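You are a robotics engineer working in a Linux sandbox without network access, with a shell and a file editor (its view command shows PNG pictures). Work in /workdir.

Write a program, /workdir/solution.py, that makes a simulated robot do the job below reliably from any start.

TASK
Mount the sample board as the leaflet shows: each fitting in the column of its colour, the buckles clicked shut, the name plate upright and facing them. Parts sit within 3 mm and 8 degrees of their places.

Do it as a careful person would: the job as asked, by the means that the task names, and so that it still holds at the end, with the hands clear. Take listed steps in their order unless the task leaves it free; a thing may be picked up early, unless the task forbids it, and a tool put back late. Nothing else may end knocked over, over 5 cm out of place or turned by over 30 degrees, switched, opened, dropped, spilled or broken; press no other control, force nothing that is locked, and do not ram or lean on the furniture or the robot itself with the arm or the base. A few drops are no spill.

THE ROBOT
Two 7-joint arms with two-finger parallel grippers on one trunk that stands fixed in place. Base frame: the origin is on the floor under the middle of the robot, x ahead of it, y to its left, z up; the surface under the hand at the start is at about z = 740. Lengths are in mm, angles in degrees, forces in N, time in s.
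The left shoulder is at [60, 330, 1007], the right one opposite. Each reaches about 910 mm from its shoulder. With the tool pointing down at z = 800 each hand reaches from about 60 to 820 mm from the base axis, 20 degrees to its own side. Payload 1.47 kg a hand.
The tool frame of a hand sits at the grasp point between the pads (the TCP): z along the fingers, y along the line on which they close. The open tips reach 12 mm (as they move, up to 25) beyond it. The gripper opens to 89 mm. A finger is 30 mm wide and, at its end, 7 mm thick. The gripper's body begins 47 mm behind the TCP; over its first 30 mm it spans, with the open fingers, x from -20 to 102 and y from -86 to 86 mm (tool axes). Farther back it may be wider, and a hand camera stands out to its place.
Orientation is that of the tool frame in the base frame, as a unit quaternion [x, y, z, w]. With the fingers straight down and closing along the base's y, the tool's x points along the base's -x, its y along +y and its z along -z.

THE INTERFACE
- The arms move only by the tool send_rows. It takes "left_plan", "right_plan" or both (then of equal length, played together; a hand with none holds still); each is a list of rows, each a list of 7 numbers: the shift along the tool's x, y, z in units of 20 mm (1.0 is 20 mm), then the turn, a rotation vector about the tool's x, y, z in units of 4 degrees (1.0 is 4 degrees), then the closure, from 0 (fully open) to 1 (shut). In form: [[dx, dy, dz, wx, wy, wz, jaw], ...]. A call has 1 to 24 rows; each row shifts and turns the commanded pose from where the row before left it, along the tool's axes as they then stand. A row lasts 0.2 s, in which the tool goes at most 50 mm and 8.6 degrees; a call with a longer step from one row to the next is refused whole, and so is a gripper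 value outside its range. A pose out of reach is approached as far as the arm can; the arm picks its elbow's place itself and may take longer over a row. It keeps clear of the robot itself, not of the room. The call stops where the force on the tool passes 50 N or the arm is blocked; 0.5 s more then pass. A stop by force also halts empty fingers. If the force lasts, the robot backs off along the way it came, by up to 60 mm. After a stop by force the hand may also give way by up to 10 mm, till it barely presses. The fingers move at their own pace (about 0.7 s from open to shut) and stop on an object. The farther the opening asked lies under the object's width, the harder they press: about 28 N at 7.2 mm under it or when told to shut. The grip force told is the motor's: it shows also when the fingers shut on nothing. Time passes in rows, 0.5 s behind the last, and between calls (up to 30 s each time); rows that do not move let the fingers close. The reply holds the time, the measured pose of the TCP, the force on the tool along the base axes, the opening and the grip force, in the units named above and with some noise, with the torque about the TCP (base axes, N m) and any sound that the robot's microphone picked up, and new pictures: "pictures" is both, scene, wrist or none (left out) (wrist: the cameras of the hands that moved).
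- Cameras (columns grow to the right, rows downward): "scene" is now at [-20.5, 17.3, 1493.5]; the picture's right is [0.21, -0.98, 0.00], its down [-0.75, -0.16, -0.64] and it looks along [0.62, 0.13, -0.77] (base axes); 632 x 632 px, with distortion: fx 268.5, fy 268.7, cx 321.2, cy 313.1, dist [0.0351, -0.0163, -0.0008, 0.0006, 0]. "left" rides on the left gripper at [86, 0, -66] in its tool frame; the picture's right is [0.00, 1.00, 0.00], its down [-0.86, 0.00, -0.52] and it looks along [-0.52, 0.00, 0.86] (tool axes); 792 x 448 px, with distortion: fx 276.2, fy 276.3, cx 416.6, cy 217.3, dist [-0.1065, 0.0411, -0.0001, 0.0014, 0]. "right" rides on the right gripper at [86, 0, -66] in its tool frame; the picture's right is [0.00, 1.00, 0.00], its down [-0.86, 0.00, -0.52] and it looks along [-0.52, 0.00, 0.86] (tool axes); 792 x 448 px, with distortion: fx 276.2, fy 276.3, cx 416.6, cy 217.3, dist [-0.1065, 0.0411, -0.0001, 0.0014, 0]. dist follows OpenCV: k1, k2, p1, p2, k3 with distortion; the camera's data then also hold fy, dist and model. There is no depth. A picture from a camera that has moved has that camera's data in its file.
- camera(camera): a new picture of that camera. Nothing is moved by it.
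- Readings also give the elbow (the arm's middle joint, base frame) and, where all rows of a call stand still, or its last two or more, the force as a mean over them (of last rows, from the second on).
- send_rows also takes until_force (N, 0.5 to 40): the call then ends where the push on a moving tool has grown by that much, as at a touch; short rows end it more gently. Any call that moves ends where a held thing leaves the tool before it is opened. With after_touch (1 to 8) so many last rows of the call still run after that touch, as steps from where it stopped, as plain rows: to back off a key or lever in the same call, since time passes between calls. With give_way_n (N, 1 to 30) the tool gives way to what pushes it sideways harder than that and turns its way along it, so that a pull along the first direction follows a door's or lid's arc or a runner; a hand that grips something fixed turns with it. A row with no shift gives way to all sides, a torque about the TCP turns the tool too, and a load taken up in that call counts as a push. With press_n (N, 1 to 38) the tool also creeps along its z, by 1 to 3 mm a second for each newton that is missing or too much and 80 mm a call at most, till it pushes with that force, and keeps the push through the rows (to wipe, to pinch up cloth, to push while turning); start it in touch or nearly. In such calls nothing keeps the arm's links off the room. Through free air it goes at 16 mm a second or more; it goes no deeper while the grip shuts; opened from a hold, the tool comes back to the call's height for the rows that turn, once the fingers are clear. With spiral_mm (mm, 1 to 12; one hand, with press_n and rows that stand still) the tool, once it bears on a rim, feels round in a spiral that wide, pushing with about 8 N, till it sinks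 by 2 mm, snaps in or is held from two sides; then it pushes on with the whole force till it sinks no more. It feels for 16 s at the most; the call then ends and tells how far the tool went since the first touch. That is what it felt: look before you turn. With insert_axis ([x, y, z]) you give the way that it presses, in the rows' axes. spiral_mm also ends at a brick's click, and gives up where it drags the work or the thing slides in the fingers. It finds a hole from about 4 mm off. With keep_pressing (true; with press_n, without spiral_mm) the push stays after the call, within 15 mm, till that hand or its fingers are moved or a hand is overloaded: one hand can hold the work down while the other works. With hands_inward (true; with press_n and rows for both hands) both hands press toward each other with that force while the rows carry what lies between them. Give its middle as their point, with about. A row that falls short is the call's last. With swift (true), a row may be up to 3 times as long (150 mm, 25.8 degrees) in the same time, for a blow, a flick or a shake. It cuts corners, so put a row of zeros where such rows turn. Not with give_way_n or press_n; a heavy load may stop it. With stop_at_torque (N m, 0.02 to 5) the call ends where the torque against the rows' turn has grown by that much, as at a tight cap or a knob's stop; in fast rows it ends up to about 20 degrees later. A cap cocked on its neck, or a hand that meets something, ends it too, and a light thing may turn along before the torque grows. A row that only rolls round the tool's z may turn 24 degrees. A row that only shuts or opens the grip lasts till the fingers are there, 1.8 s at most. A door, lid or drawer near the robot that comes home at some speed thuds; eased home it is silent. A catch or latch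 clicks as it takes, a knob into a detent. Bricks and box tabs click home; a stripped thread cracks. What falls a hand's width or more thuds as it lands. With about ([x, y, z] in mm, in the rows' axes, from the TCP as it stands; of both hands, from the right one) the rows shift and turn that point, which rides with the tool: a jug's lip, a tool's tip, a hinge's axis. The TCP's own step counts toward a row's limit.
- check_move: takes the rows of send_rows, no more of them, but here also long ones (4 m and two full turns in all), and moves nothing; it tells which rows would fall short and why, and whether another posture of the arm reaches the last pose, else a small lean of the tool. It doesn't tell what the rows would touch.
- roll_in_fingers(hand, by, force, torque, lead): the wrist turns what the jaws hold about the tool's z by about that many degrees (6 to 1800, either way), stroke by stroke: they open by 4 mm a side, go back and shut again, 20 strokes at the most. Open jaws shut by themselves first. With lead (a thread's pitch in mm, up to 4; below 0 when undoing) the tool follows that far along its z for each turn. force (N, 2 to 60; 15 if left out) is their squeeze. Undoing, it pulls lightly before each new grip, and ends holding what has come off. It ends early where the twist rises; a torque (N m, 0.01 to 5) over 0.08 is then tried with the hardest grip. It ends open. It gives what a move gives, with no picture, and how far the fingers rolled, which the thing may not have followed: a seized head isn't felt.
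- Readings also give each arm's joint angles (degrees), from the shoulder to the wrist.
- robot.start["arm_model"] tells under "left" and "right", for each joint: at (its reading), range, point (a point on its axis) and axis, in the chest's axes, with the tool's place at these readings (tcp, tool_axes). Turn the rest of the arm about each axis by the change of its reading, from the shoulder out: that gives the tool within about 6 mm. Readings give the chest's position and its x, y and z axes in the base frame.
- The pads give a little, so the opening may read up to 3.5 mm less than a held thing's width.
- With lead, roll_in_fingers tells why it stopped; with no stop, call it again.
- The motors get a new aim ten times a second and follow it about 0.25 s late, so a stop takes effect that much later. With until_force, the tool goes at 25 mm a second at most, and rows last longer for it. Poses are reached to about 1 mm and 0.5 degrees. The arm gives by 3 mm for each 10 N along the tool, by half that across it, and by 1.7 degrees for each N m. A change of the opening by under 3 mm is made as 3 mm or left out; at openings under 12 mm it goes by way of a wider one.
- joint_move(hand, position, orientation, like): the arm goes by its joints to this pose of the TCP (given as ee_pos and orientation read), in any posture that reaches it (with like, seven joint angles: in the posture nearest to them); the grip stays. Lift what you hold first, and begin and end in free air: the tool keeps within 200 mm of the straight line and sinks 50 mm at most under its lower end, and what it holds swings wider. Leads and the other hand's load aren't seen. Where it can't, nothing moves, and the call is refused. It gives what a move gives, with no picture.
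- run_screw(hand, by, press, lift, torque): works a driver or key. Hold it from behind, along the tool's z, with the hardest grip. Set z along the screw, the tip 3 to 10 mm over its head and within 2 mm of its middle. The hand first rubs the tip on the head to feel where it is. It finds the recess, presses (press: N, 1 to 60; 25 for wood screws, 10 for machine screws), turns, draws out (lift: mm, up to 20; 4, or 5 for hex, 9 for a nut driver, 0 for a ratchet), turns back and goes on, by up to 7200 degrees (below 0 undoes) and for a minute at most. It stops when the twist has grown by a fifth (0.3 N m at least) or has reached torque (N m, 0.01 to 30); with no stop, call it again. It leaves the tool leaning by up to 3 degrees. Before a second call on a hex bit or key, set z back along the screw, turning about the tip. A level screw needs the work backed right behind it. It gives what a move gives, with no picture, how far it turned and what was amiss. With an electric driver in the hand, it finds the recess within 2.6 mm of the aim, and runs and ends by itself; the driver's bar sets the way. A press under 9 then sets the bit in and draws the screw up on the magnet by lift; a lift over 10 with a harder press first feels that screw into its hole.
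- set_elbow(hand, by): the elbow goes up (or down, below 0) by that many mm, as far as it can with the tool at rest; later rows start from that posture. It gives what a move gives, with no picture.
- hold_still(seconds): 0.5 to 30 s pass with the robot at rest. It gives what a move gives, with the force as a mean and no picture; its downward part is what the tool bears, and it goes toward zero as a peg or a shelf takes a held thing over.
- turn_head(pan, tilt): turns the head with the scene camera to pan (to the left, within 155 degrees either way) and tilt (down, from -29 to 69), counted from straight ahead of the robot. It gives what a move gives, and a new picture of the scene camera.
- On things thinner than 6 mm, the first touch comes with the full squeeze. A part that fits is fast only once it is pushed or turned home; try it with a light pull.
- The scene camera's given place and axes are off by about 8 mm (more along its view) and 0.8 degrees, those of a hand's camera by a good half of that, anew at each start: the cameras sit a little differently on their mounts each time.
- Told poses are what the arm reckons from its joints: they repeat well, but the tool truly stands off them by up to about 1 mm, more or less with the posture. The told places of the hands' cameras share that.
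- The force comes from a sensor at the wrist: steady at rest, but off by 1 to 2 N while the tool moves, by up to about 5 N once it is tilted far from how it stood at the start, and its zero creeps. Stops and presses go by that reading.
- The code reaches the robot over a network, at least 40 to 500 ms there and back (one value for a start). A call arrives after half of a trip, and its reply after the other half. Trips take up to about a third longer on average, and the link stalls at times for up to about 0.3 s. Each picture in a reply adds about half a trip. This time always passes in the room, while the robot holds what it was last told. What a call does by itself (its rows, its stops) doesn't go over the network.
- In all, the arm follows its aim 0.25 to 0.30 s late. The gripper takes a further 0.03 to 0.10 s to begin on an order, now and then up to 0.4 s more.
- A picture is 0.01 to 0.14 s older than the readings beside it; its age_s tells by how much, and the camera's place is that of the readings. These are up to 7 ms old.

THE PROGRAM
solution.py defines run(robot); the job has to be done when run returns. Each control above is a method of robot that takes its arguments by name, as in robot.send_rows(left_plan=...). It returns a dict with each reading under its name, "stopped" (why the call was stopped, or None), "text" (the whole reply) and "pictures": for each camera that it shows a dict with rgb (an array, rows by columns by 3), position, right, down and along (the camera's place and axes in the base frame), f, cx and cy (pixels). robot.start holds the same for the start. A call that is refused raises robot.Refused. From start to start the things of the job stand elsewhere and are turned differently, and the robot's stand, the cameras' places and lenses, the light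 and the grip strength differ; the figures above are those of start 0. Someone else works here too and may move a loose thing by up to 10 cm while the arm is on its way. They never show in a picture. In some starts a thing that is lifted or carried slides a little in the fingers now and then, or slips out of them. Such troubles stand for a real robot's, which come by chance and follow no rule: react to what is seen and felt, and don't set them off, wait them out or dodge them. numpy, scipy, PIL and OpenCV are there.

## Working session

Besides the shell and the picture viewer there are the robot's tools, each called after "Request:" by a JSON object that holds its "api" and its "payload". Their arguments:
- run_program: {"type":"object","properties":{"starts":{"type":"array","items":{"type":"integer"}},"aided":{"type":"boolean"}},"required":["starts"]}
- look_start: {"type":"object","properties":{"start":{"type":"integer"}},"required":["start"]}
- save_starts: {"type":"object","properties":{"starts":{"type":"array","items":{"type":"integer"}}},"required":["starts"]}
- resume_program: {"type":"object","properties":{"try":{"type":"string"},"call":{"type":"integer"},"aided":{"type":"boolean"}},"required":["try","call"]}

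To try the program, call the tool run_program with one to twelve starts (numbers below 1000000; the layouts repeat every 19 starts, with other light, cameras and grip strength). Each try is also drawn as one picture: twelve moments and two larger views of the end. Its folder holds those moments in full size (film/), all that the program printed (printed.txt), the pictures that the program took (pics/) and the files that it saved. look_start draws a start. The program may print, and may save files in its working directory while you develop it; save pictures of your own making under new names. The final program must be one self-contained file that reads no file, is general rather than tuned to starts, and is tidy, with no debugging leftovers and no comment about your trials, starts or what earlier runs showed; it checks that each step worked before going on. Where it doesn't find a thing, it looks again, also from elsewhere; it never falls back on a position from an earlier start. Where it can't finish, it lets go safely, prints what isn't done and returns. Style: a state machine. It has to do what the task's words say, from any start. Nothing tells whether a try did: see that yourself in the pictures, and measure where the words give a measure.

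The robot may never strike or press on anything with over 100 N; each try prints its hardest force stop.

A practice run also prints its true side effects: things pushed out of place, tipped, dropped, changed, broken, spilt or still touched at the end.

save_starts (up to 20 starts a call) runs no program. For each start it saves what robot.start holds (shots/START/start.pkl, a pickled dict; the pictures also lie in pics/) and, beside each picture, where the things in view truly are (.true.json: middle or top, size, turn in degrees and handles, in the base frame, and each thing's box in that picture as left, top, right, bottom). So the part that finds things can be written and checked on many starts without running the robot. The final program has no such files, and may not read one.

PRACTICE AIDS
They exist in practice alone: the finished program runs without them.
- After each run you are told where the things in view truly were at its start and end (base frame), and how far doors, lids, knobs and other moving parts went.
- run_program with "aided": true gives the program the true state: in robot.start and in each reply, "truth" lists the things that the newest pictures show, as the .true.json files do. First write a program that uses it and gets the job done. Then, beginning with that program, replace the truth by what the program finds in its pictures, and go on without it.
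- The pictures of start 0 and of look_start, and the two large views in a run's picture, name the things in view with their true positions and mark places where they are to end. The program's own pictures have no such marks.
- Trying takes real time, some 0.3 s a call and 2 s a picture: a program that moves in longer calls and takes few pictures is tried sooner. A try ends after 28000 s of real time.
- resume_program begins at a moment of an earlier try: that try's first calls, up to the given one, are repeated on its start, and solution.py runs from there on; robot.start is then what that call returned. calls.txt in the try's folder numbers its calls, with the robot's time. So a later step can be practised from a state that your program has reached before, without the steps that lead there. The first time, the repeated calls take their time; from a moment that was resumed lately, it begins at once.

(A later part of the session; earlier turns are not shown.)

View /workdir/v/a.png

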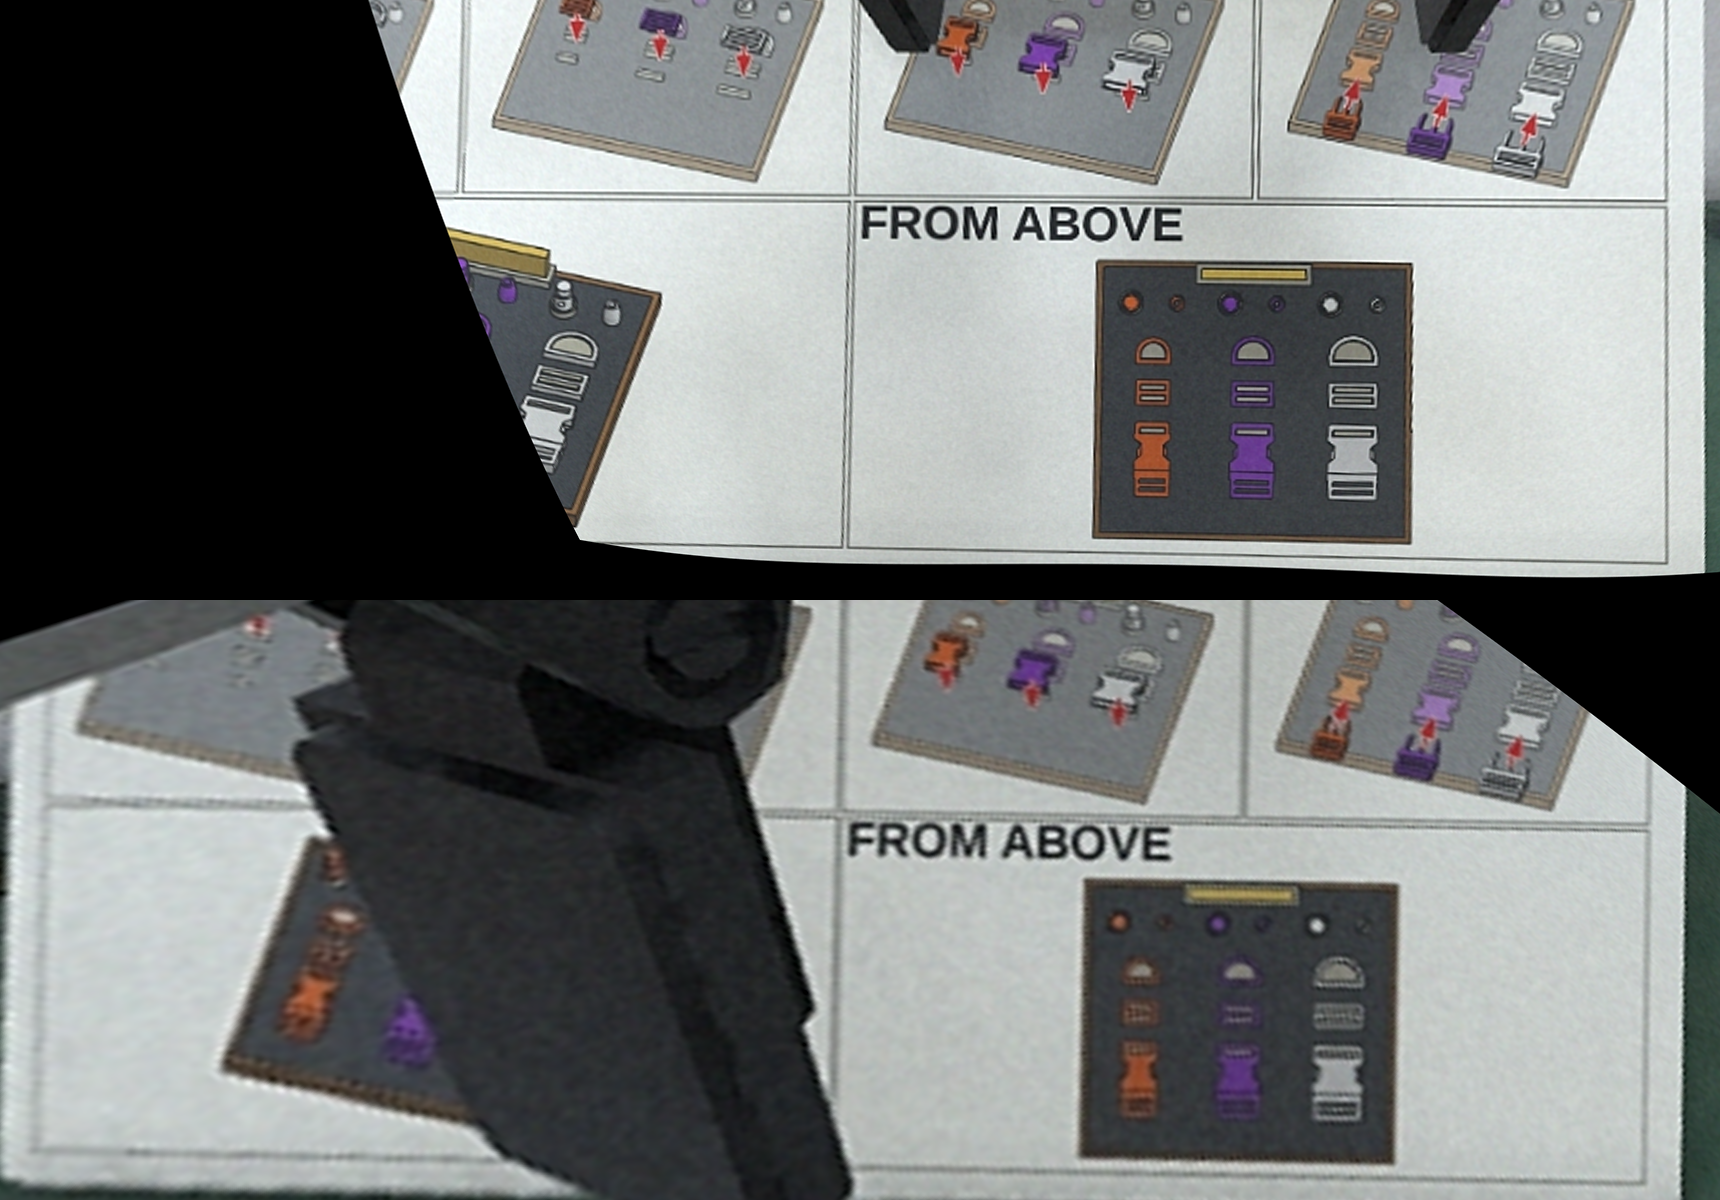

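```bash
cd /workdir && wc -l src/*.py && cat src/a_shapes.py src/b_vision.py
```

```text
  298 src/a_shapes.py
  203 src/b_vision.py
  217 src/c_find.py
  211 src/d_hand.py
  390 src/e_world.py
  187 src/f_plan.py
  359 src/g_job.py
   70 src/z_debug.py
 1935 total
"""Mounts the sample board in the leaflet's order.

Lengths are in mm and angles in degrees; poses are 4x4 matrices, in the base
frame unless named otherwise. The board's frame lies in the middle of its top,
x from the labels to the name plate. A part's frame lies in the middle of its
underside and has the board's axes once the part is mounted.
"""
import itertools

import cv2
import numpy as np
from scipy.ndimage import gaussian_filter1d, map_coordinates
from scipy.optimize import least_squares, linear_sum_assignment
from scipy.spatial.transform import Rotation

inv = np.linalg.inv
norm = np.linalg.norm


# ---------------------------------------------------------------- poses

def frame(x=0.0, y=0.0, z=0.0, yaw=0.0, pitch=0.0, roll=0.0):
    pose = np.eye(4)
    pose[:3, :3] = Rotation.from_euler('ZYX', [yaw, pitch, roll], degrees=True).as_matrix()
    pose[:3, 3] = x, y, z
    return pose


def from_twist(twist):
    """The pose of a shift and a rotation vector."""
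    pose = np.eye(4)
    pose[:3, :3] = cv2.Rodrigues(np.radians(np.asarray(twist[3:], float)))[0]
    pose[:3, 3] = twist[:3]
    return pose


def to_twist(pose):
    return np.r_[pose[:3, 3], Rotation.from_matrix(pose[:3, :3]).as_rotvec(degrees=True)]


def nudged(pose, twist):
    """The pose shifted along, and turned about, the base axes at its own origin."""
    out = pose.copy()
    out[:3, :3] = from_twist(twist)[:3, :3] @ pose[:3, :3]
    out[:3, 3] += twist[:3]
    return out


def shifted(pose, shift):
    out = pose.copy()
    out[:3, 3] += shift
    return out


def raised(pose, height):
    return shifted(pose, (0.0, 0.0, height))


def difference(pose, origin):
    """The twist that nudges origin to pose."""
    turn = Rotation.from_matrix(pose[:3, :3] @ origin[:3, :3].T)
    return np.r_[pose[:3, 3] - origin[:3, 3], turn.as_rotvec(degrees=True)]


def apply(pose, points):
    return np.asarray(points, float) @ pose[:3, :3].T + pose[:3, 3]


def heading(pose):
    return np.degrees(np.arctan2(pose[1, 0], pose[0, 0]))


def wrap(angle):
    return (angle + 180.0) % 360.0 - 180.0


# ---------------------------------------------------------------- shapes

def rectangle(x0, x1, y0, y1):
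    return np.array([(x0, y0), (x1, y0), (x1, y1), (x0, y1)], float)


def circle(radius, x=0.0, y=0.0, count=20):
    angles = np.arange(count) * 2 * np.pi / count
    return np.c_[x + radius * np.cos(angles), y + radius * np.sin(angles)]


def dee(back, straight, front, half_width):
    """A D's outline: flat at x = back, with straight sides up to x = straight."""
    angles = np.radians(np.linspace(-90, 90, 15))
    bow = np.c_[straight + (front - straight) * np.cos(angles), half_width * np.sin(angles)]
    return np.vstack([[(back, -half_width)], bow, [(back, half_width)]])


def mirrored(half):
    """A whole outline from its half on the +y side, given from +x to -x."""
    half = np.array(half, float)
    return np.vstack([half, half[::-1] * (1, -1)])


class Shape:
    """Flat faces in groups. Painting goes from the far group to the near one,
    and within a group from the walls to the caps."""

    def __init__(self):
        self.points = np.zeros((0, 3))
        self.loops, self.normals, self.centres = [], [], []
        self.groups, self.caps, self.inner = [], [], []

    def _ring(self, outline, z):
        first = len(self.points)
        self.points = np.vstack([self.points, np.c_[outline, np.broadcast_to(z, len(outline))]])
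        return np.arange(first, len(self.points))

    def _face(self, loops, normal, group, cap, inner=False):
        self.loops.append(loops)
        self.normals.append(np.array(normal) / norm(normal))
        self.centres.append(self.points[loops[0]].mean(0))
        self.groups.append(group)
        self.caps.append(cap)
        self.inner.append(inner)

    def _walls(self, low, high, group, inner):
        for i in range(len(low)):
            quad = np.array([low[i - 1], low[i], high[i], high[i - 1]])
            a, b, c, d = self.points[quad]
            self._face([quad], np.cross(c - a, d - b) * (-1 if inner else 1), group, False, inner)

    def tube(self, levels, holes=(), group=0):
        """A body through anticlockwise outlines at rising heights, with holes right through it."""
        rings = [self._ring(outline, z) for z, outline in levels]
        for low, high in zip(rings, rings[1:]):
            self._walls(low, high, group, False)
        bottom, top = [rings[0]], [rings[-1]]
        for hole in holes:
            bottom.append(self._ring(hole, levels[0][0]))
            top.append(self._ring(hole, levels[-1][0]))
            self._walls(bottom[-1], top[-1], group, True)
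        self._face(bottom, (0, 0, -1), group, True)
        self._face(top, (0, 0, 1), group, True)
        return self

    def prism(self, outline, z0, z1, holes=(), group=0):
        return self.tube([(z0, outline), (z1, outline)], holes, group)

    def opening(self, points, normal, group=0):
        """A dark opening in a wall."""
        self._face([self._ring(points[:, :2], points[:, 2])], normal, group, True, True)
        return self

    def done(self):
        self.normals, self.centres = np.array(self.normals), np.array(self.centres)
        self.groups, self.caps, self.inner = map(np.array, (self.groups, self.caps, self.inner))
        self.group_centres = np.array([self.centres[self.groups == g].mean(0) for g in self.groups])
        self.low, self.high = self.points.min(0), self.points.max(0)
        self.middle = (self.low + self.high) / 2
        return self


def plate_shape(_):
    return Shape().prism(rectangle(-5, 5, -50, 50), 0, 32).done()


LOCK_HOLE_Z = 15.2


def lock_shape(_):
    shape = Shape()
    for group, (radius, z0, z1) in enumerate(((8.0, 0, 21), (5.3, 21, 25), (7.3, 25, 30))):
        shape.prism(circle(radius), z0, z1, group=group)
    y, z = circle(2.6, 0, LOCK_HOLE_Z, 12).T
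    for side in (1, -1):
        shape.opening(np.c_[side * np.sqrt(64 - y ** 2), y, z], (side, 0, 0))
    return shape.done()


def cord_end_shape(_):
    profile = ((0, 7.5), (5, 7.9), (12, 7.3), (19, 6.0))
    return Shape().tube([(z, circle(radius)) for z, radius in profile], [circle(3.2)]).done()


def ring_depth(strap):
    return 18.5 + strap * 0.285


def ring_shape(strap):
    back, front = -ring_depth(strap) / 2, ring_depth(strap) / 2
    hole = dee(back + 4.5, back + 9.5, front - 4.5, strap / 2)
    return Shape().prism(dee(back, back + 9.5, front, strap / 2 + 4.5), 0, 8, [hole]).done()


def slider_shape(strap):
    half = strap / 2
    slots = [rectangle(-8, -2, -half, half), rectangle(2, 8, -half, half)]
    return Shape().prism(rectangle(-12, 12, -half - 4, half + 4), 0, 8, slots).done()


def housing_shape(strap):
    half, wide = strap / 2, strap / 2 + 5
    outline = mirrored([(23, wide - 1), (12, wide - 1), (12, wide), (7, wide), (2, wide - 7),
                        (-8, wide - 7), (-13.5, wide), (-23, wide)])
    shape = Shape().prism(outline, 0, 12, [rectangle(12, 18, -half, half)])
    y, z = rectangle(2 - wide, wide - 2, 2, 10).T
    return shape.opening(np.c_[np.full(4, -23.0), y, z], (-1, 0, 0)).done()


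def plug_shape(strap):
    half, wide = strap / 2, strap / 2 + 5
    outline = mirrored([(-2, wide), (-9.3, wide), (-9.3, wide - 1), (-26, wide - 1)])
    shape = Shape().prism(outline, 0, 12, [rectangle(-21, -9.3, -half, half)])
    shape.prism(rectangle(-17, -13.3, -half, half), 3, 9)
    prong = np.array([(-2, -7.3), (26, -7.3), (26, -6), (19, -3.3), (-2, -3.3)]) + (0, wide)
    middle = mirrored([(24, 0.7), (20, 2), (-2, 2)])
    for outline in (prong, prong[::-1] * (1, -1), middle):
        shape.prism(outline, 2.5, 9.5, group=1)
    return shape.done()


# ---------------------------------------------------------------- the board and its parts

TABLE_Z = 740.0
BOARD_THICKNESS = 16.0
BOARD_HALF = np.array([131.0, 149.0])
FIELD_HALF = np.array([126.5, 144.1])
COLUMNS = {'white': (38.0, -95.0), 'purple': (32.0, 0.0), 'orange': (25.0, 95.0)}  # strap, y
SHAPES = {'name plate': plate_shape, 'barrel lock': lock_shape, 'cord end': cord_end_shape,
          'strap ring': ring_shape, 'strap slider': slider_shape,
          'buckle housing': housing_shape, 'buckle prong': plug_shape}  # in the leaflet's order
HOLDER_HEIGHT = {'name plate': 8.3, 'barrel lock': 7.0, 'cord end': 13.0, 'strap ring': 6.0,
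                 'strap slider': 8.0, 'buckle housing': 8.0, 'buckle prong': 10.0}
BOSS_X = 39.4


def place_on_board(kind, colour):
    """Where a part belongs, in the board's frame."""
    if kind == 'name plate':
        return frame(120.5)
    strap, y = COLUMNS[colour]
    x, aside = {'barrel lock': (92.5, 22), 'cord end': (92.5, -22),
                'strap ring': (BOSS_X - 5.45 + ring_depth(strap) / 2, 0), 'strap slider': (6.5, 0),
                'buckle housing': (-44.5, 0), 'buckle prong': (-65.5, 0)}[kind]
    return frame(x, y + aside)


def label_outline(colour):
    y = COLUMNS[colour][1]
    return rectangle(-124.1, -110.0, y - 37.6, y + 37.6)


def holder_outlines():
    """Outline, holes and height of each holder on the board."""
    holders = [(rectangle(110.5, 130.5, -55, 55), [rectangle(114.8, 126.2, -50.8, 50.8)], 8.3)]
    for strap, y in COLUMNS.values():
        half = strap / 2 - 1.05
        for x in (-29.5, 1.5, 11.5):
            holders.append((rectangle(x - 2.15, x + 2.15, y - half, y + half), [], 8.0))
        front = BOSS_X + ring_depth(strap) - 10.9
        holders.append((dee(BOSS_X, BOSS_X + 3.9, front, half) + (0, y), [], 6.0))
        holders.append((circle(12, 92.5, y + 22), [circle(8.6, 92.5, y + 22)], 7.0))
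        holders.append((circle(2.6, 92.5, y - 22, 8), [], 12.5))
    return holders


def holders_shape():
    shape = Shape()
    for outline, holes, height in holder_outlines():
        shape.prism(outline, 0, height, holes)
    return shape.done()


HOLDERS = holders_shape()


# ---------------------------------------------------------------- the gripper

JAW_SPAN = 88.8
CAMERA_AT = (86.0, 0.0, -66.0)


def tip_depth(opening):
    """How far the finger tips reach beyond the TCP."""
    return np.interp(opening, [0, 8, 22, 36, 49, 62, 76, 89],
                     [24.3, 25.1, 25.3, 24.6, 22.9, 20.7, 17.2, 12.4])


def finger_boxes(opening):
    """The fingers as boxes (x0, x1, y0, y1, z0, z1) in the tool frame."""
    tip, pad = tip_depth(opening), opening / 2
    knuckle = np.interp(opening, [8, 27, 53, 89], [57, 65, 75, 87])
    one = [(pad, pad + 7, tip - 10, tip), (pad, pad + 13, tip - 36, tip - 10),
           (pad, pad + 24, tip - 48, tip - 36), (pad, (pad + 24 + knuckle) / 2, tip - 56, tip - 48),
           (pad, knuckle, -100, tip - 56)]
    return [(-15, 15, min(s * y0, s * y1), max(s * y0, s * y1), z0, z1)
            for y0, y1, z0, z1 in one for s in (1, -1)]


BODY_BOXES = [(-24, 32, -54, 54, -75, -47), (-40, 40, -54, 54, -330, -62),
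              (30, 113, -16, 16, -110, -60), (-58, -30, -30, 30, -125, -78)]


# ---------------------------------------------------------------- pictures

MAT_COLOUR = np.array([73.0, 90.0, 73.0])
FEATURES = {'orange': (1, 0, -1), 'purple': (0.3, -1, 0.7), 'white': (0.4, 0, 0.4),
            'yellow': (0.5, 0.5, -1)}


class View:
    """One picture with its camera. mount corrects the camera's told pose."""

    def __init__(self, picture, mount=np.eye(4), tool=None, opening=JAW_SPAN):
        self.rgb = np.asarray(picture['rgb'])[..., :3].astype(np.float32)
        self.size = np.array(self.rgb.shape[1::-1])
        self.focal = np.array([picture['f'], picture.get('fy', picture['f'])])
        self.centre = np.array([picture['cx'], picture['cy']])
        self.dist = np.array(picture.get('dist', np.zeros(5)), float)
        u, _, v = np.linalg.svd(np.column_stack([picture[k] for k in ('right', 'down', 'along')]))
        self.told = np.eye(4)
        self.told[:3, :3], self.told[:3, 3] = u @ v, picture['position']
        self.pose = self.told @ mount
        self.tool, self.opening = tool, opening
        self._classes = None

    def project(self, points):
        local = (np.asarray(points, float) - self.pose[:3, 3]) @ self.pose[:3, :3]
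        depth = np.maximum(local[..., 2], 1.0)
        x, y = local[..., 0] / depth, local[..., 1] / depth
        k1, k2, p1, p2, k3 = self.dist
        r = np.minimum(x * x + y * y, 4.0)
        gain = 1 + r * (k1 + r * (k2 + r * k3))
        bent = np.stack([x * gain + 2 * p1 * x * y + p2 * (r + 2 * x * x),
                         y * gain + p1 * (r + 2 * y * y) + 2 * p2 * x * y], -1)
        return np.clip(bent * self.focal + self.centre, -9999, 9999)

    def at_height(self, pixels, z):
        """Where the pixels' rays meet the level z."""
        matrix = np.diag([*self.focal, 1.0])
        matrix[:2, 2] = self.centre
        flat = cv2.undistortPointsIter(np.array(pixels, float).reshape(-1, 1, 2), matrix,
                                       self.dist, None, None, (3, 40, 1e-6))[:, 0]
        rays = np.c_[flat, np.ones(len(flat))] @ self.pose[:3, :3].T
        reach = (z - self.pose[2, 3]) / np.minimum(rays[:, 2], -0.02)
        return self.pose[:3, 3] + rays * reach[:, None]

    def lookup(self, image, points, outside=0):
        """The values of a picture-sized image at these points."""
        pixels = np.rint(self.project(points)).astype(int)
        inside = np.all((pixels >= 0) & (pixels < self.size), -1)
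        pixels[~inside] = 0
        values = image[pixels[..., 1], pixels[..., 0]]
        values[~inside] = outside
        return values

    def cover(self, bodies, grow=0):
        """The mask of some convex bodies, each given by its points."""
        mask = np.zeros(self.rgb.shape[:2], np.uint8)
        for points in bodies:
            hull = cv2.convexHull(np.rint(self.project(points) * 8).astype(np.int32))
            cv2.fillConvexPoly(mask, hull, 1, shift=3)
        return grown(mask, grow)

    def hand_mask(self, grow):
        if self.tool is None:
            return self.cover([])
        boxes = [box[:4] + (max(box[4], -75), box[5])
                 for box in finger_boxes(self.opening) + BODY_BOXES[:1]]
        return self.cover([apply(self.tool, list(itertools.product(b[:2], b[2:4], b[4:])))
                           for b in boxes], grow)

    @property
    def classes(self):
        """Masks by colour, balanced on the green mat where enough of it shows."""
        if self._classes is None:
            smooth = cv2.GaussianBlur(self.rgb, (0, 0), 0.8) + 1
            r, g, b = cv2.split(smooth)
            green = (g > 1.08 * r) & (g > 1.05 * b) & (g > 45)
            if green.mean() > 0.02:
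                r, g, b = cv2.split((smooth * MAT_COLOUR / np.median(smooth[green], 0)).astype('f'))
            low, high = np.minimum(np.minimum(r, g), b), np.maximum(np.maximum(r, g), b)
            warm = (r > 1.6 * b) & (r - b > 35)
            self._classes = {
                'mat': (g > 1.1 * r) & (g > 1.1 * b) & (g > 25) & (g < 170),
                'field': (b > 1.02 * r) & (b > 0.98 * g) & (high < 1.35 * low) & (g > 45) & (g < 175),
                'orange': warm & (g < 0.7 * r),
                'yellow': warm & (g >= 0.74 * r) & (g < 1.02 * r),
                'purple': (b > 1.35 * g) & (r > 1.1 * g) & (b - g > 22),
                'white': (low > 115) & (high < 1.16 * low)}
        return self._classes


def grown(mask, pixels):
    disc = cv2.getStructuringElement(cv2.MORPH_ELLIPSE, (2 * pixels + 1,) * 2)
    return cv2.dilate(mask.astype(np.uint8), disc) > 0


def paint(view, shape, pose, box, fine=3):
    """Draws a shape into a box (left, top, right, bottom) of the view. The channels tell how
    much of each pixel is top, wall and inside, and which way the wall faces."""
    eye = (view.pose[:3, 3] - pose[:3, 3]) @ pose[:3, :3]
    sight = eye - shape.centres
    front = np.flatnonzero(np.einsum('ij,ij->i', sight, shape.normals) > 0)
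    nearness = np.where(shape.caps, -np.einsum('ij,ij->i', sight, shape.normals),
                        -norm(sight, axis=1))
    order = np.lexsort((nearness[front], shape.caps[front],
                        -norm(eye - shape.group_centres[front], axis=1)))
    normals = shape.normals @ pose[:3, :3].T
    across = np.cross(pose[:3, :3] @ eye, (0, 0, 1))
    up = np.clip(normals[:, 2], 0, 1)
    outer = ~shape.inner
    colours = np.c_[up * outer, (1 - up) * outer, shape.inner,
                    0.5 + 0.5 * outer * (normals @ across) / (norm(across) + 1e-9)] * 254
    pixels = view.project(apply(pose, shape.points)) - box[:2]
    pixels = np.rint(((pixels + 0.5) * fine - 0.5) * 16).astype(np.int32)
    width, height = box[2] - box[0], box[3] - box[1]
    canvas = np.zeros((height * fine, width * fine, 4), np.uint8)
    canvas[..., 3] = 127
    colours = colours.tolist()
    for i in front[order]:
        cv2.fillPoly(canvas, [pixels[loop] for loop in shape.loops[i]], colours[i], shift=4)
    canvas = cv2.resize(canvas, (width, height), interpolation=cv2.INTER_AREA)
    return (canvas.astype(np.float32) - np.float32([0, 0, 0, 127])) / 254


def box_around(view, points, margin):
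    pixels = view.project(points)
    low = np.clip(np.floor(pixels.min(0)) - margin, 0, view.size - 2)
    high = np.clip(np.ceil(pixels.max(0)) + margin + 1, low + 2, view.size)
    return np.r_[low, high].astype(int)


def crop(image, box):
    return image[box[1]:box[3], box[0]:box[2]]


def shaded(layers, colour):
    """A likely look of painted layers: a bright top, dimmer walls and a dark inside."""
    return layers[..., :3] @ np.float32((1, 0.25, 0) if colour == 'white' else (1, 0.55, 0.2))


def feature(view, colour, box):
    return crop(view.rgb, box) @ np.float32(FEATURES[colour])


def fit_shape(view, shape, pose, freedoms, backdrop=(), rounds=5):
    """Moves a shape along the twists in freedoms till its shaded drawing matches the picture.
    backdrop: (shape, pose) of things behind it. Returns the pose and the share of the picture's
    contrast that the shape explains."""
    box = box_around(view, apply(pose, shape.points), 8)
    image = crop(view.rgb, box).reshape(-1, 3)
    behind = [paint(view, *thing, box, 2)[..., :3] for thing in backdrop]
    behind = np.dstack(behind + [crop(view.hand_mask(0), box).astype(np.float32)])
    rows, columns = np.indices(behind.shape[:2], np.float32) / max(behind.shape)
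    behind = np.dstack([behind, np.ones_like(rows), rows, columns])

    def basis(at, blur):
        layers = paint(view, shape, at, box)
        solid = layers[..., :3].sum(2)
        ground = np.dstack([behind, cv2.GaussianBlur(solid, (0, 0), 3)]) * (1 - solid[..., None])
        stack = cv2.GaussianBlur(np.dstack([layers, ground]), (0, 0), blur)
        return stack.reshape(len(image), -1), solid

    def solve(design, target, weight):
        weighted = design * weight[:, None]
        gram = (weighted.T @ design).astype(float)
        return np.linalg.solve(gram + 1e-2 * np.eye(len(gram)), weighted.T @ target)

    def pixel_step(twist):
        points = shape.points[::3]
        moved = view.project(apply(nudged(pose, twist * 0.01), points))
        return 0.007 / norm(moved - view.project(apply(pose, points)), axis=1).max()

    steps = [twist * pixel_step(twist) for twist in np.array(freedoms, float)]
    score = 0.0
    for turn in range(rounds + 1):
        blur = 1.3 if turn < 2 else 0.9
        design, solid = basis(pose, blur)
        near = grown(solid > 0.5, 5).ravel().astype(np.float32)
        if solid.sum() < 12:
            return pose, 0.0
        miss = norm(image - design @ solve(design, image, near), axis=1)
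        scale = max(2.5 * np.median(miss[near > 0]), 25.0)
        weight = near / (1 + (miss / scale) ** 2).astype(np.float32)
        colours = solve(design, image, weight)
        rest = image - design @ colours
        if turn == rounds:
            without = image - behind.reshape(len(image), -1) @ solve(
                behind.reshape(len(image), -1), image, weight)
            score = 1 - (weight @ (rest ** 2).sum(1)) / (weight @ (without ** 2).sum(1) + 1e-6)
            break
        slopes = np.stack([(basis(nudged(pose, s), blur)[0] - basis(nudged(pose, -s), blur)[0])
                           @ colours / 2 for s in steps], -1)
        for k in range(len(steps)):
            slopes[..., k] -= design @ solve(design, slopes[..., k], weight)
        gram = np.einsum('p,pck,pcl->kl', weight, slopes, slopes, optimize=True)
        pull = np.einsum('p,pck,pc->k', weight, slopes, rest, optimize=True)
        amounts = np.linalg.solve(gram + np.eye(len(steps)) * (1e-3 * np.trace(gram) + 1), pull)
        pose = nudged(pose, np.clip(amounts, -3, 3) @ np.array(steps))
    return pose, score


ON_A_LEVEL = [(1, 0, 0, 0, 0, 0), (0, 1, 0, 0, 0, 0), (0, 0, 0, 0, 0, 1)]
```

```bash
cd /workdir && cat src/c_find.py src/d_hand.py
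```

```text
# ---------------------------------------------------------------- finding the board

def board_drawing(yaw, scale):
    """The board from above in rough colours, rows along x and columns along y, and its mask."""
    half = int(norm(BOARD_HALF) * scale) + 8
    canvas = np.zeros((2 * half + 1, 2 * half + 1, 3), np.float32) + np.float32(MAT_COLOUR)
    (x, y), (fx, fy) = BOARD_HALF, FIELD_HALF
    paints = {'white': (215, 215, 215), 'purple': (150, 85, 180), 'orange': (205, 115, 60)}
    layers = [(rectangle(-x, x, -y, y), (170, 125, 85)), (rectangle(-fx, fx, -fy, fy), (100, 103, 112))]
    layers += [(label_outline(colour), paints[colour]) for colour in COLUMNS]
    layers += [(outline, (180, 178, 170)) for outline, _, _ in holder_outlines()]
    for outline, colour in layers:
        pixels = outline @ frame(yaw=yaw)[:2, :2].T * scale + half
        cv2.fillPoly(canvas, [np.rint(pixels[:, ::-1] * 8).astype(np.int32)], colour, shift=3)
    edge = int(np.max(np.abs(frame(yaw=yaw)[:2, :2]) @ BOARD_HALF) * scale) + 5
    return canvas[half - edge:half + edge + 1, half - edge:half + edge + 1]


def contrasts(rgb):
    """Colour differences and brightness, without their slow changes."""
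    r, g, b = cv2.split(np.log(rgb + 20))
    image = cv2.GaussianBlur(np.dstack([2 * (r - g), 2 * (b - g), 0.5 * g]), (0, 0), 1.0)
    return image - cv2.GaussianBlur(image, (0, 0), 8)


def spot_board(view, z, centre, reach, yaws, scale=0.4):
    """The board's rough pose within reach of centre, and how well it matches."""
    steps = np.arange(-reach - 210, reach + 210, 1 / scale)
    x, y = np.meshgrid(steps + centre[0], steps + centre[1], indexing='ij')
    pixels = view.project(np.dstack([x, y, np.full_like(x, z)])).astype(np.float32)
    plan = cv2.remap(cv2.GaussianBlur(view.rgb, (0, 0), 0.8), pixels, None, cv2.INTER_LINEAR)
    seen = cv2.remap((~view.hand_mask(12)).astype(np.uint8), pixels, None, cv2.INTER_NEAREST) > 0
    plan[~seen] = MAT_COLOUR
    plan = contrasts(plan) * ~grown(~seen, 2)[..., None]
    plan += np.random.default_rng(0).normal(0, 0.01, plan.shape).astype(np.float32)
    best = (None, 0.0)
    for yaw in yaws:
        drawing = contrasts(board_drawing(yaw, scale))
        _, score, _, corner = cv2.minMaxLoc(cv2.matchTemplate(plan, drawing, cv2.TM_CCORR_NORMED))
        if score > best[1]:
            row, column = corner[1] + len(drawing) // 2, corner[0] + len(drawing) // 2
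            best = (frame(x[row, column], y[row, column], z, yaw), score)
    return best


def edge_samples(outline, z, outward, channel, spacing):
    """Rows of point, normal from bright to dark, and the channel that shows the edge."""
    rows = []
    for a, b in zip(outline, np.roll(outline, -1, 0)):
        length = norm(b - a)
        count = max(1, int(length / spacing))
        normal = outward * np.array([b[1] - a[1], a[0] - b[0]]) / length
        rows += [(*(a + (b - a) * (i + 0.5) / count), z, *normal, 0, channel) for i in range(count)]
    return rows


def board_edges():
    rows = edge_samples(rectangle(*np.outer(FIELD_HALF, (-1, 1)).ravel()), 0, -1, 1, 6)
    for colour in COLUMNS:
        rows += edge_samples(label_outline(colour), 0, 1, 2, 5)
    for outline, holes, height in holder_outlines():
        if height < 10:
            rows += edge_samples(outline, height, 1, 0, 4)
            for hole in holes:
                rows += edge_samples(hole, height, -1, 0, 4)
    rows = np.array(rows)
    return rows[:, :3], rows[:, 3:6], rows[:, 6].astype(int)


BOARD_EDGES = board_edges()


def find_edges(view, channels, points, normals, kinds, reach):
    """The nearest strong edge across each sample: its pixel, its normal and whether there is one."""
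    pixels = view.project(points)
    along = view.project(points + np.cross((0, 0, 0.1), normals)) - pixels
    across = along[:, ::-1] * (1, -1) / (norm(along, axis=1)[:, None] + 1e-9)
    across *= np.sign(((view.project(points + 0.1 * normals) - pixels) * across).sum(1))[:, None]
    offsets = np.arange(-reach - 1.5, reach + 1.51, 0.25)
    line = pixels[:, None] + across[:, None] * offsets[:, None]
    layer = np.broadcast_to(kinds[:, None], line.shape[:2])
    profile = map_coordinates(channels, [layer, line[..., 1], line[..., 0]], order=1, mode='nearest')
    fall = -4 * gaussian_filter1d(profile, 2, axis=1, order=1, mode='nearest')
    peak = np.argmax(fall[:, 6:-6], 1) + 6
    a, b, c = (fall[np.arange(len(peak)), peak + k] for k in (-1, 0, 1))
    offset = offsets[peak] + 0.25 * np.clip(0.5 * (a - c) / (a - 2 * b + c - 1e-9), -1, 1)
    return pixels + across * offset[:, None], across, (b > 5) & (b >= a) & (b >= c)


def fit_board(view, board, hidden, reaches, doubt):
    """The board's pose as this view has it, and the share of its visible edges that agree.
    doubt: how far (mm, degrees) the camera may stand off its pose."""
    points, normals, kinds = BOARD_EDGES
    free = ~hidden
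    free[:4], free[-4:], free[:, :25], free[:, -25:] = False, False, False, False
    shown = view.lookup(free, apply(board, points), False)
    if shown.sum() < 40:
        return board, 0.0
    points, normals = apply(board, points[shown]), normals[shown] @ board[:3, :3].T
    kinds = kinds[shown]
    rgb = view.rgb
    channels = np.stack([rgb.mean(2), rgb[..., 0] - rgb[..., 2], rgb.max(2)])
    start, twist = view.pose, np.zeros(6)
    prior = 1 / np.repeat(doubt, 3) ** 2

    def misses(trial):
        view.pose = start @ from_twist(trial)
        return ((view.project(points) - found) * across).sum(1)

    for reach in reaches:
        view.pose = start @ from_twist(twist)
        found, across, good = find_edges(view, channels, points, normals, kinds, reach)
        slopes = np.stack([(misses(twist + step) - misses(twist)) * 1e3
                           for step in np.eye(6) * 1e-3], 1)
        scale = max(0.3, reach / 6)
        for _ in range(4):
            miss = misses(twist)
            weight = good * 0.1 / (scale ** 2 + miss ** 2)
            twist = twist - np.linalg.solve(slopes.T @ (slopes * weight[:, None]) + np.diag(prior),
                                            slopes.T @ (weight * miss) + prior * twist)
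    share = np.mean(good & (np.abs(misses(twist)) < 0.6))
    corrected, view.pose = view.pose, start
    return start @ inv(corrected) @ board, share


def solve_mount(sightings, board):
    """The camera's mount and the board's pose from several (told camera pose, board in the
    camera's frame). The board is level and keeps its height."""
    def unpack(x):
        return from_twist(x[:6]), nudged(board, np.array([x[6], x[7], 0, 0, 0, x[8]]))

    def misses(x):
        mount, at = unpack(x)
        noise = np.repeat((0.4, 0.08), 3)
        rows = [to_twist(inv(told @ mount) @ at @ inv(seen)) / noise for told, seen in sightings]
        return np.concatenate(rows + [x[:6] / np.repeat((10.0, 1.0), 3)])

    result = least_squares(misses, np.zeros(9), loss='soft_l1')
    return (*unpack(result.x), np.sqrt(np.mean(result.fun ** 2)))


# ---------------------------------------------------------------- finding the parts

class Blob:
    """A patch of one colour in a view."""

    def __init__(self, view, colour, labels, index, stats):
        left, top, width, height, self.area = stats
        self.view, self.colour = view, colour
        self.box = np.r_[np.maximum((left - 13, top - 13), 0),
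                         np.minimum((left + width + 13, top + height + 13), view.size)]
        self.mask = crop(labels, self.box) == index
        self.centre = np.array([left + (width - 1) / 2, top + (height - 1) / 2])
        self.span = np.hypot(width, height)
        self.rim = grown(self.mask, 6) & ~grown(self.mask, 3)
        self._image = None

    @property
    def image(self):
        """The patch's colour feature with everything else around it levelled out."""
        if self._image is None:
            image = feature(self.view, self.colour, self.box)
            level = np.median(image[self.rim])
            self._image = np.float32(grown(self.mask, 3) * np.maximum(image - level, 0))
        return self._image

    def match(self, shape, pose, slack=5):
        """How well the shape matches, and its pose after the best shift of up to slack pixels."""
        box = self.box + (slack, slack, -slack, -slack)
        drawing = shaded(paint(self.view, shape, pose, box, 2), self.colour)
        drawing = cv2.GaussianBlur(drawing, (0, 0), 1.0)
        if drawing.std() < 1e-3:
            return 0.0, pose
        _, score, _, corner = cv2.minMaxLoc(
            cv2.matchTemplate(self.image, drawing, cv2.TM_CCOEFF_NORMED))
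        middle = apply(pose, shape.middle)
        moved = self.view.at_height(self.view.project(middle) + corner - slack, middle[2])[0]
        return score, shifted(pose, moved - middle)


def find_blobs(view, ignore):
    """Whole patches in the parts' colours that lie on the mat or the board."""
    classes, blobs = view.classes, []
    hand = view.hand_mask(4)
    ground = classes['mat'] | classes['field'] | ignore
    for colour in FEATURES:
        mask = cv2.morphologyEx((classes[colour] & ~ignore).astype(np.uint8), cv2.MORPH_CLOSE,
                                np.ones((3, 3), np.uint8))
        count, labels, stats, _ = cv2.connectedComponentsWithStats(mask)
        for index in range(1, count):
            left, top, width, height, area = stats[index]
            if area < 30 or max(width, height) > 330 or min(left, top) < 2 \
                    or np.any(np.array([left + width, top + height]) > view.size - 2):
                continue
            blob = Blob(view, colour, labels, index, stats[index])
            if not crop(hand, blob.box)[blob.mask].any() \
                    and crop(ground, blob.box)[blob.rim].mean() > 0.55:
                blobs.append(blob)
    return blobs


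def identify(blob, options, level):
    """The best (score, pose) for each of the options (shape, rest, yaws) that could be the blob."""
    view, results = blob.view, []
    for shape, rest, yaws in options:
        middle = apply(rest, shape.middle)
        spot = view.at_height(blob.centre, level + middle[2])[0]
        trials = []
        for yaw in yaws:
            pose = frame(spot[0], spot[1], level, yaw) @ shifted(rest, (-middle[0], -middle[1], 0))
            span = norm(np.ptp(view.project(apply(pose, shape.points)), axis=0))
            if 0.6 * span - 3 < blob.span < 1.25 * span + 3:
                trials.append(blob.match(shape, pose))
        results.append(max(trials, key=lambda trial: trial[0], default=(0.0, None)))
    return results


# ---------------------------------------------------------------- the hands

DOWN = np.diag([-1.0, 1.0, -1.0, 1.0])
WRIST_BEHIND, WRIST_ASIDE, ARM_LENGTH = 246.8, 76.0, 645.0
CARRY_Z = 845.0
RESTING_PLACE = np.array([310.0, 400.0, 950.0])


def split_turn(pose):
    """A tool's orientation as a yaw and a lean (a rotation vector) off straight down."""
    turn = Rotation.from_matrix((pose @ DOWN)[:3, :3])
    _, _, z, w = turn.as_quat()
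    yaw = np.degrees(2 * np.arctan2(z, w))
    return yaw, (Rotation.from_euler('z', -yaw, degrees=True) * turn).as_rotvec(degrees=True)


class Hand:
    """One arm with its gripper and camera. Its poses are the told ones raised by lift,
    which puts the table at TABLE_Z."""

    def __init__(self, robot, name, readings):
        self.robot, self.name, self.readings = robot, name, readings
        self.side = 1 if name == 'left' else -1
        self.model = robot.start['arm_model'][name]
        self.chest = np.array(robot.start['chest position'], float)
        self.lift = 0.0
        self.mount = np.eye(4)
        self.jaw = 0.0
        self.aim = self.tool
        self.load = None
        self.parked = False
        self.heard = ''

    @property
    def tool(self):
        pose = np.eye(4)
        pose[:3, :3] = Rotation.from_quat(self.readings[self.name + '_orientation']).as_matrix()
        pose[:3, 3] = self.readings[self.name + '_ee_pos']
        return raised(pose, self.lift)

    @property
    def opening(self):
        return self.readings[self.name + '_width']

    @property
    def force(self):
        return np.array(self.readings[self.name + '_contact_force'])

    @property
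    def shoulder(self):
        return self.chest + self.model['point'][0] + (0, 0, self.lift)

    def azimuth(self, point):
        return np.degrees(np.arctan2(point[1] - self.shoulder[1], point[0] - self.shoulder[0]))

    def winding(self, pose):
        """How far the last joint stands from its end, about."""
        return (self.side * (split_turn(pose)[0] - self.azimuth(pose[:3, 3])) + 7) % 360 - 7

    def downward(self, point, winding):
        return frame(*point, self.azimuth(point) + self.side * winding) @ DOWN

    def spare_reach(self, pose):
        offset = pose[:3, 3] - WRIST_BEHIND * pose[:3, 2] - self.shoulder
        along = offset @ pose[:3, 2]
        return ARM_LENGTH - np.hypot(norm(offset - along * pose[:3, 2]) - WRIST_ASIDE, along)

    def reaches(self, pose):
        lean = norm(split_turn(pose)[1])
        return (self.spare_reach(pose) >= 0 and 6 + lean / 3 <= self.winding(pose) <= 340 - lean / 3
                and norm((pose[:3, 3] - WRIST_BEHIND * pose[:3, 2] - self.shoulder)[:2]) > 195
                and self.side * pose[1, 3] > -240
                and norm(pose[:2, 3] - RESTING_PLACE[:2] * (1, -self.side)) > 230)

    def within_reach(self, pose):
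        """The pose, drawn toward the shoulder as far as it has to be."""
        inward = (self.shoulder - pose[:3, 3]) * (1, 1, 0)
        for _ in range(200):
            if self.spare_reach(pose) >= 0:
                break
            pose = shifted(pose, 2 * inward / norm(inward))
        return pose

    def line(self, start, goal, step=40.0, turn=8.0):
        """Poses on the straight way, which turn the wrist the way that it can."""
        yaws = [self.azimuth(p[:3, 3]) + self.side * self.winding(p) for p in (start, goal)]
        leans = [split_turn(p)[1] for p in (start, goal)]
        count = int(np.ceil(max(norm(goal[:3, 3] - start[:3, 3]) / step, 1e-3,
                                (abs(yaws[1] - yaws[0]) + norm(leans[1] - leans[0])) / turn)))
        return [frame(*(start[:3, 3] + t * (goal[:3, 3] - start[:3, 3])), np.interp(t, (0, 1), yaws))
                @ from_twist(np.r_[0, 0, 0, leans[0] + t * (leans[1] - leans[0])]) @ DOWN
                for t in np.arange(1, count + 1) / count]

    def through(self, start, waypoints, step=40.0):
        return [pose for a, b in zip([start] + waypoints, waypoints) for pose in self.line(a, b, step)]

    def take(self, reply):
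        self.readings.update({key: value for key, value in reply.items() if key != 'pictures'})
        self.heard += reply.get('text', '')
        return reply

    def follow(self, poses, **options):
        """Sends the poses as rows. Returns why the robot stopped, or None."""
        self.parked = False
        for first in range(0, len(poses), 24):
            stations = [self.aim] + poses[first:first + 24]
            rows = [(to_twist(inv(a) @ b) / np.repeat((20, 4), 3)).tolist() + [float(self.jaw)]
                    for a, b in zip(stations, stations[1:])]
            reply = self.take(self.robot.send_rows(**{self.name + '_plan': rows}, **options))
            if reply['stopped']:
                self.aim = self.nearest_station(stations)
                return reply['stopped']
            self.aim = stations[-1]
        return None

    def nearest_station(self, stations):
        """The pose on the way through the stations that the tool got to."""
        tool, best = self.tool, []
        for a, b in zip(stations, stations[1:]):
            scale = np.repeat((1, 3), 3)
            step, done = difference(b, a), difference(tool, a) * scale
            part = np.clip(done @ (step * scale) / (norm(step * scale) ** 2 + 1e-9), 0, 1)
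            best.append((norm(done - part * step * scale), nudged(a, part * step)))
        off, pose = min(best, key=lambda entry: entry[0])
        return pose if off < 3 else tool

    def go(self, *waypoints):
        """Moves through free air; true if the tool got there."""
        poses = [self.aim] + self.through(self.aim, list(waypoints))
        if self.follow(poses[1:]):
            passed = np.argmin([norm(difference(pose, self.tool)) for pose in poses])
            self.follow(self.line(self.aim, poses[max(0, passed - 1)]))
            return False
        miss = difference(waypoints[-1], self.tool)
        if norm(miss[:3]) > 2.5 or norm(miss[3:]) > 1.5:
            self.aim = self.tool
            if self.follow(self.line(self.aim, waypoints[-1])):
                return False
            miss = difference(waypoints[-1], self.tool)
        return norm(miss[:3]) < 4 and norm(miss[3:]) < 2.5

    def feel(self, shift, force, step):
        """Moves straight till the push grows by force; true if something stopped it."""
        count = int(np.ceil(norm(shift) / step)) or 1
        poses = [shifted(self.aim, np.array(shift) * (i + 1) / count) for i in range(count)]
        return self.follow(poses, until_force=force) is not None

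    def set_opening(self, width):
        self.jaw = float(np.clip(1 - width / JAW_SPAN, 0, 1))
        self.follow([self.aim])

    def view_of(self, picture):
        picture = dict(picture, position=np.array(picture['position']) + (0, 0, self.lift))
        return View(picture, self.mount, self.tool, self.opening)

    def look(self):
        """A picture with the arm at rest."""
        rows = [[0.0] * 6 + [self.jaw]]
        reply = self.take(self.robot.send_rows(**{self.name + '_plan': rows}, pictures='wrist'))
        return self.view_of(reply['pictures'][self.name])

    def kinematics(self, joints):
        """The tool's pose at these joint angles, and its twist for a degree of each joint."""
        pose, pivots, axes = frame(*self.chest + (0, 0, self.lift)), [], []
        for point, axis, angle in zip(np.array(self.model['point']), np.array(self.model['axis']),
                                      np.asarray(joints) - self.model['at']):
            pivots.append(apply(pose, point))
            axes.append(pose[:3, :3] @ axis)
            turn = from_twist(np.r_[0, 0, 0, axis / norm(axis) * angle])
            pose = pose @ shifted(turn, point - apply(turn, point))
        end = frame(*self.model['tcp'])
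        end[:3, :3] = np.array(self.model['tool_axes']).T
        tool = pose @ end
        return tool, np.c_[np.radians(np.cross(axes, tool[:3, 3] - pivots)), axes].T

    def posture(self, pose):
        """The joint angles for a pose, with the elbow upright over the line to the tool."""
        joints = np.array([-self.side * self.azimuth(pose[:3, 3]), 10, 0, 110, 0, 60,
                           self.winding(pose) - 178])
        for _ in range(30):
            tool, slopes = self.kinematics(joints)
            slopes[:, 2] = 0
            step = np.linalg.lstsq(slopes, difference(pose, tool), rcond=1e-4)[0]
            joints += step * min(1, 20 / (norm(step) + 1e-9))
            if norm(step) < 0.02:
                break
        return joints

    def arc(self, start, goal):
        """The poses that a swing passes."""
        a, b = self.posture(start), self.posture(goal)
        count = int(max(np.abs(b - a) / (3, 4, 4, 5, 8, 8, 15))) + 2
        return [self.kinematics(joints)[0] for joints in np.linspace(a, b, count)]

    def swing(self, goal):
        """Goes to a pose by the joints; true if the tool got there."""
        self.parked = False
        try:
            reply = self.take(self.robot.joint_move(
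                hand=self.name, position=raised(goal, -self.lift)[:3, 3].tolist(),
                orientation=Rotation.from_matrix(goal[:3, :3]).as_quat().tolist(),
                like=self.posture(goal).tolist()))
        except self.robot.Refused:
            return self.go(goal)
        self.aim = self.tool if reply['stopped'] else goal
        return not reply['stopped']

    def resting_pose(self):
        return self.downward(RESTING_PLACE * (1, self.side, 1), 20)
```

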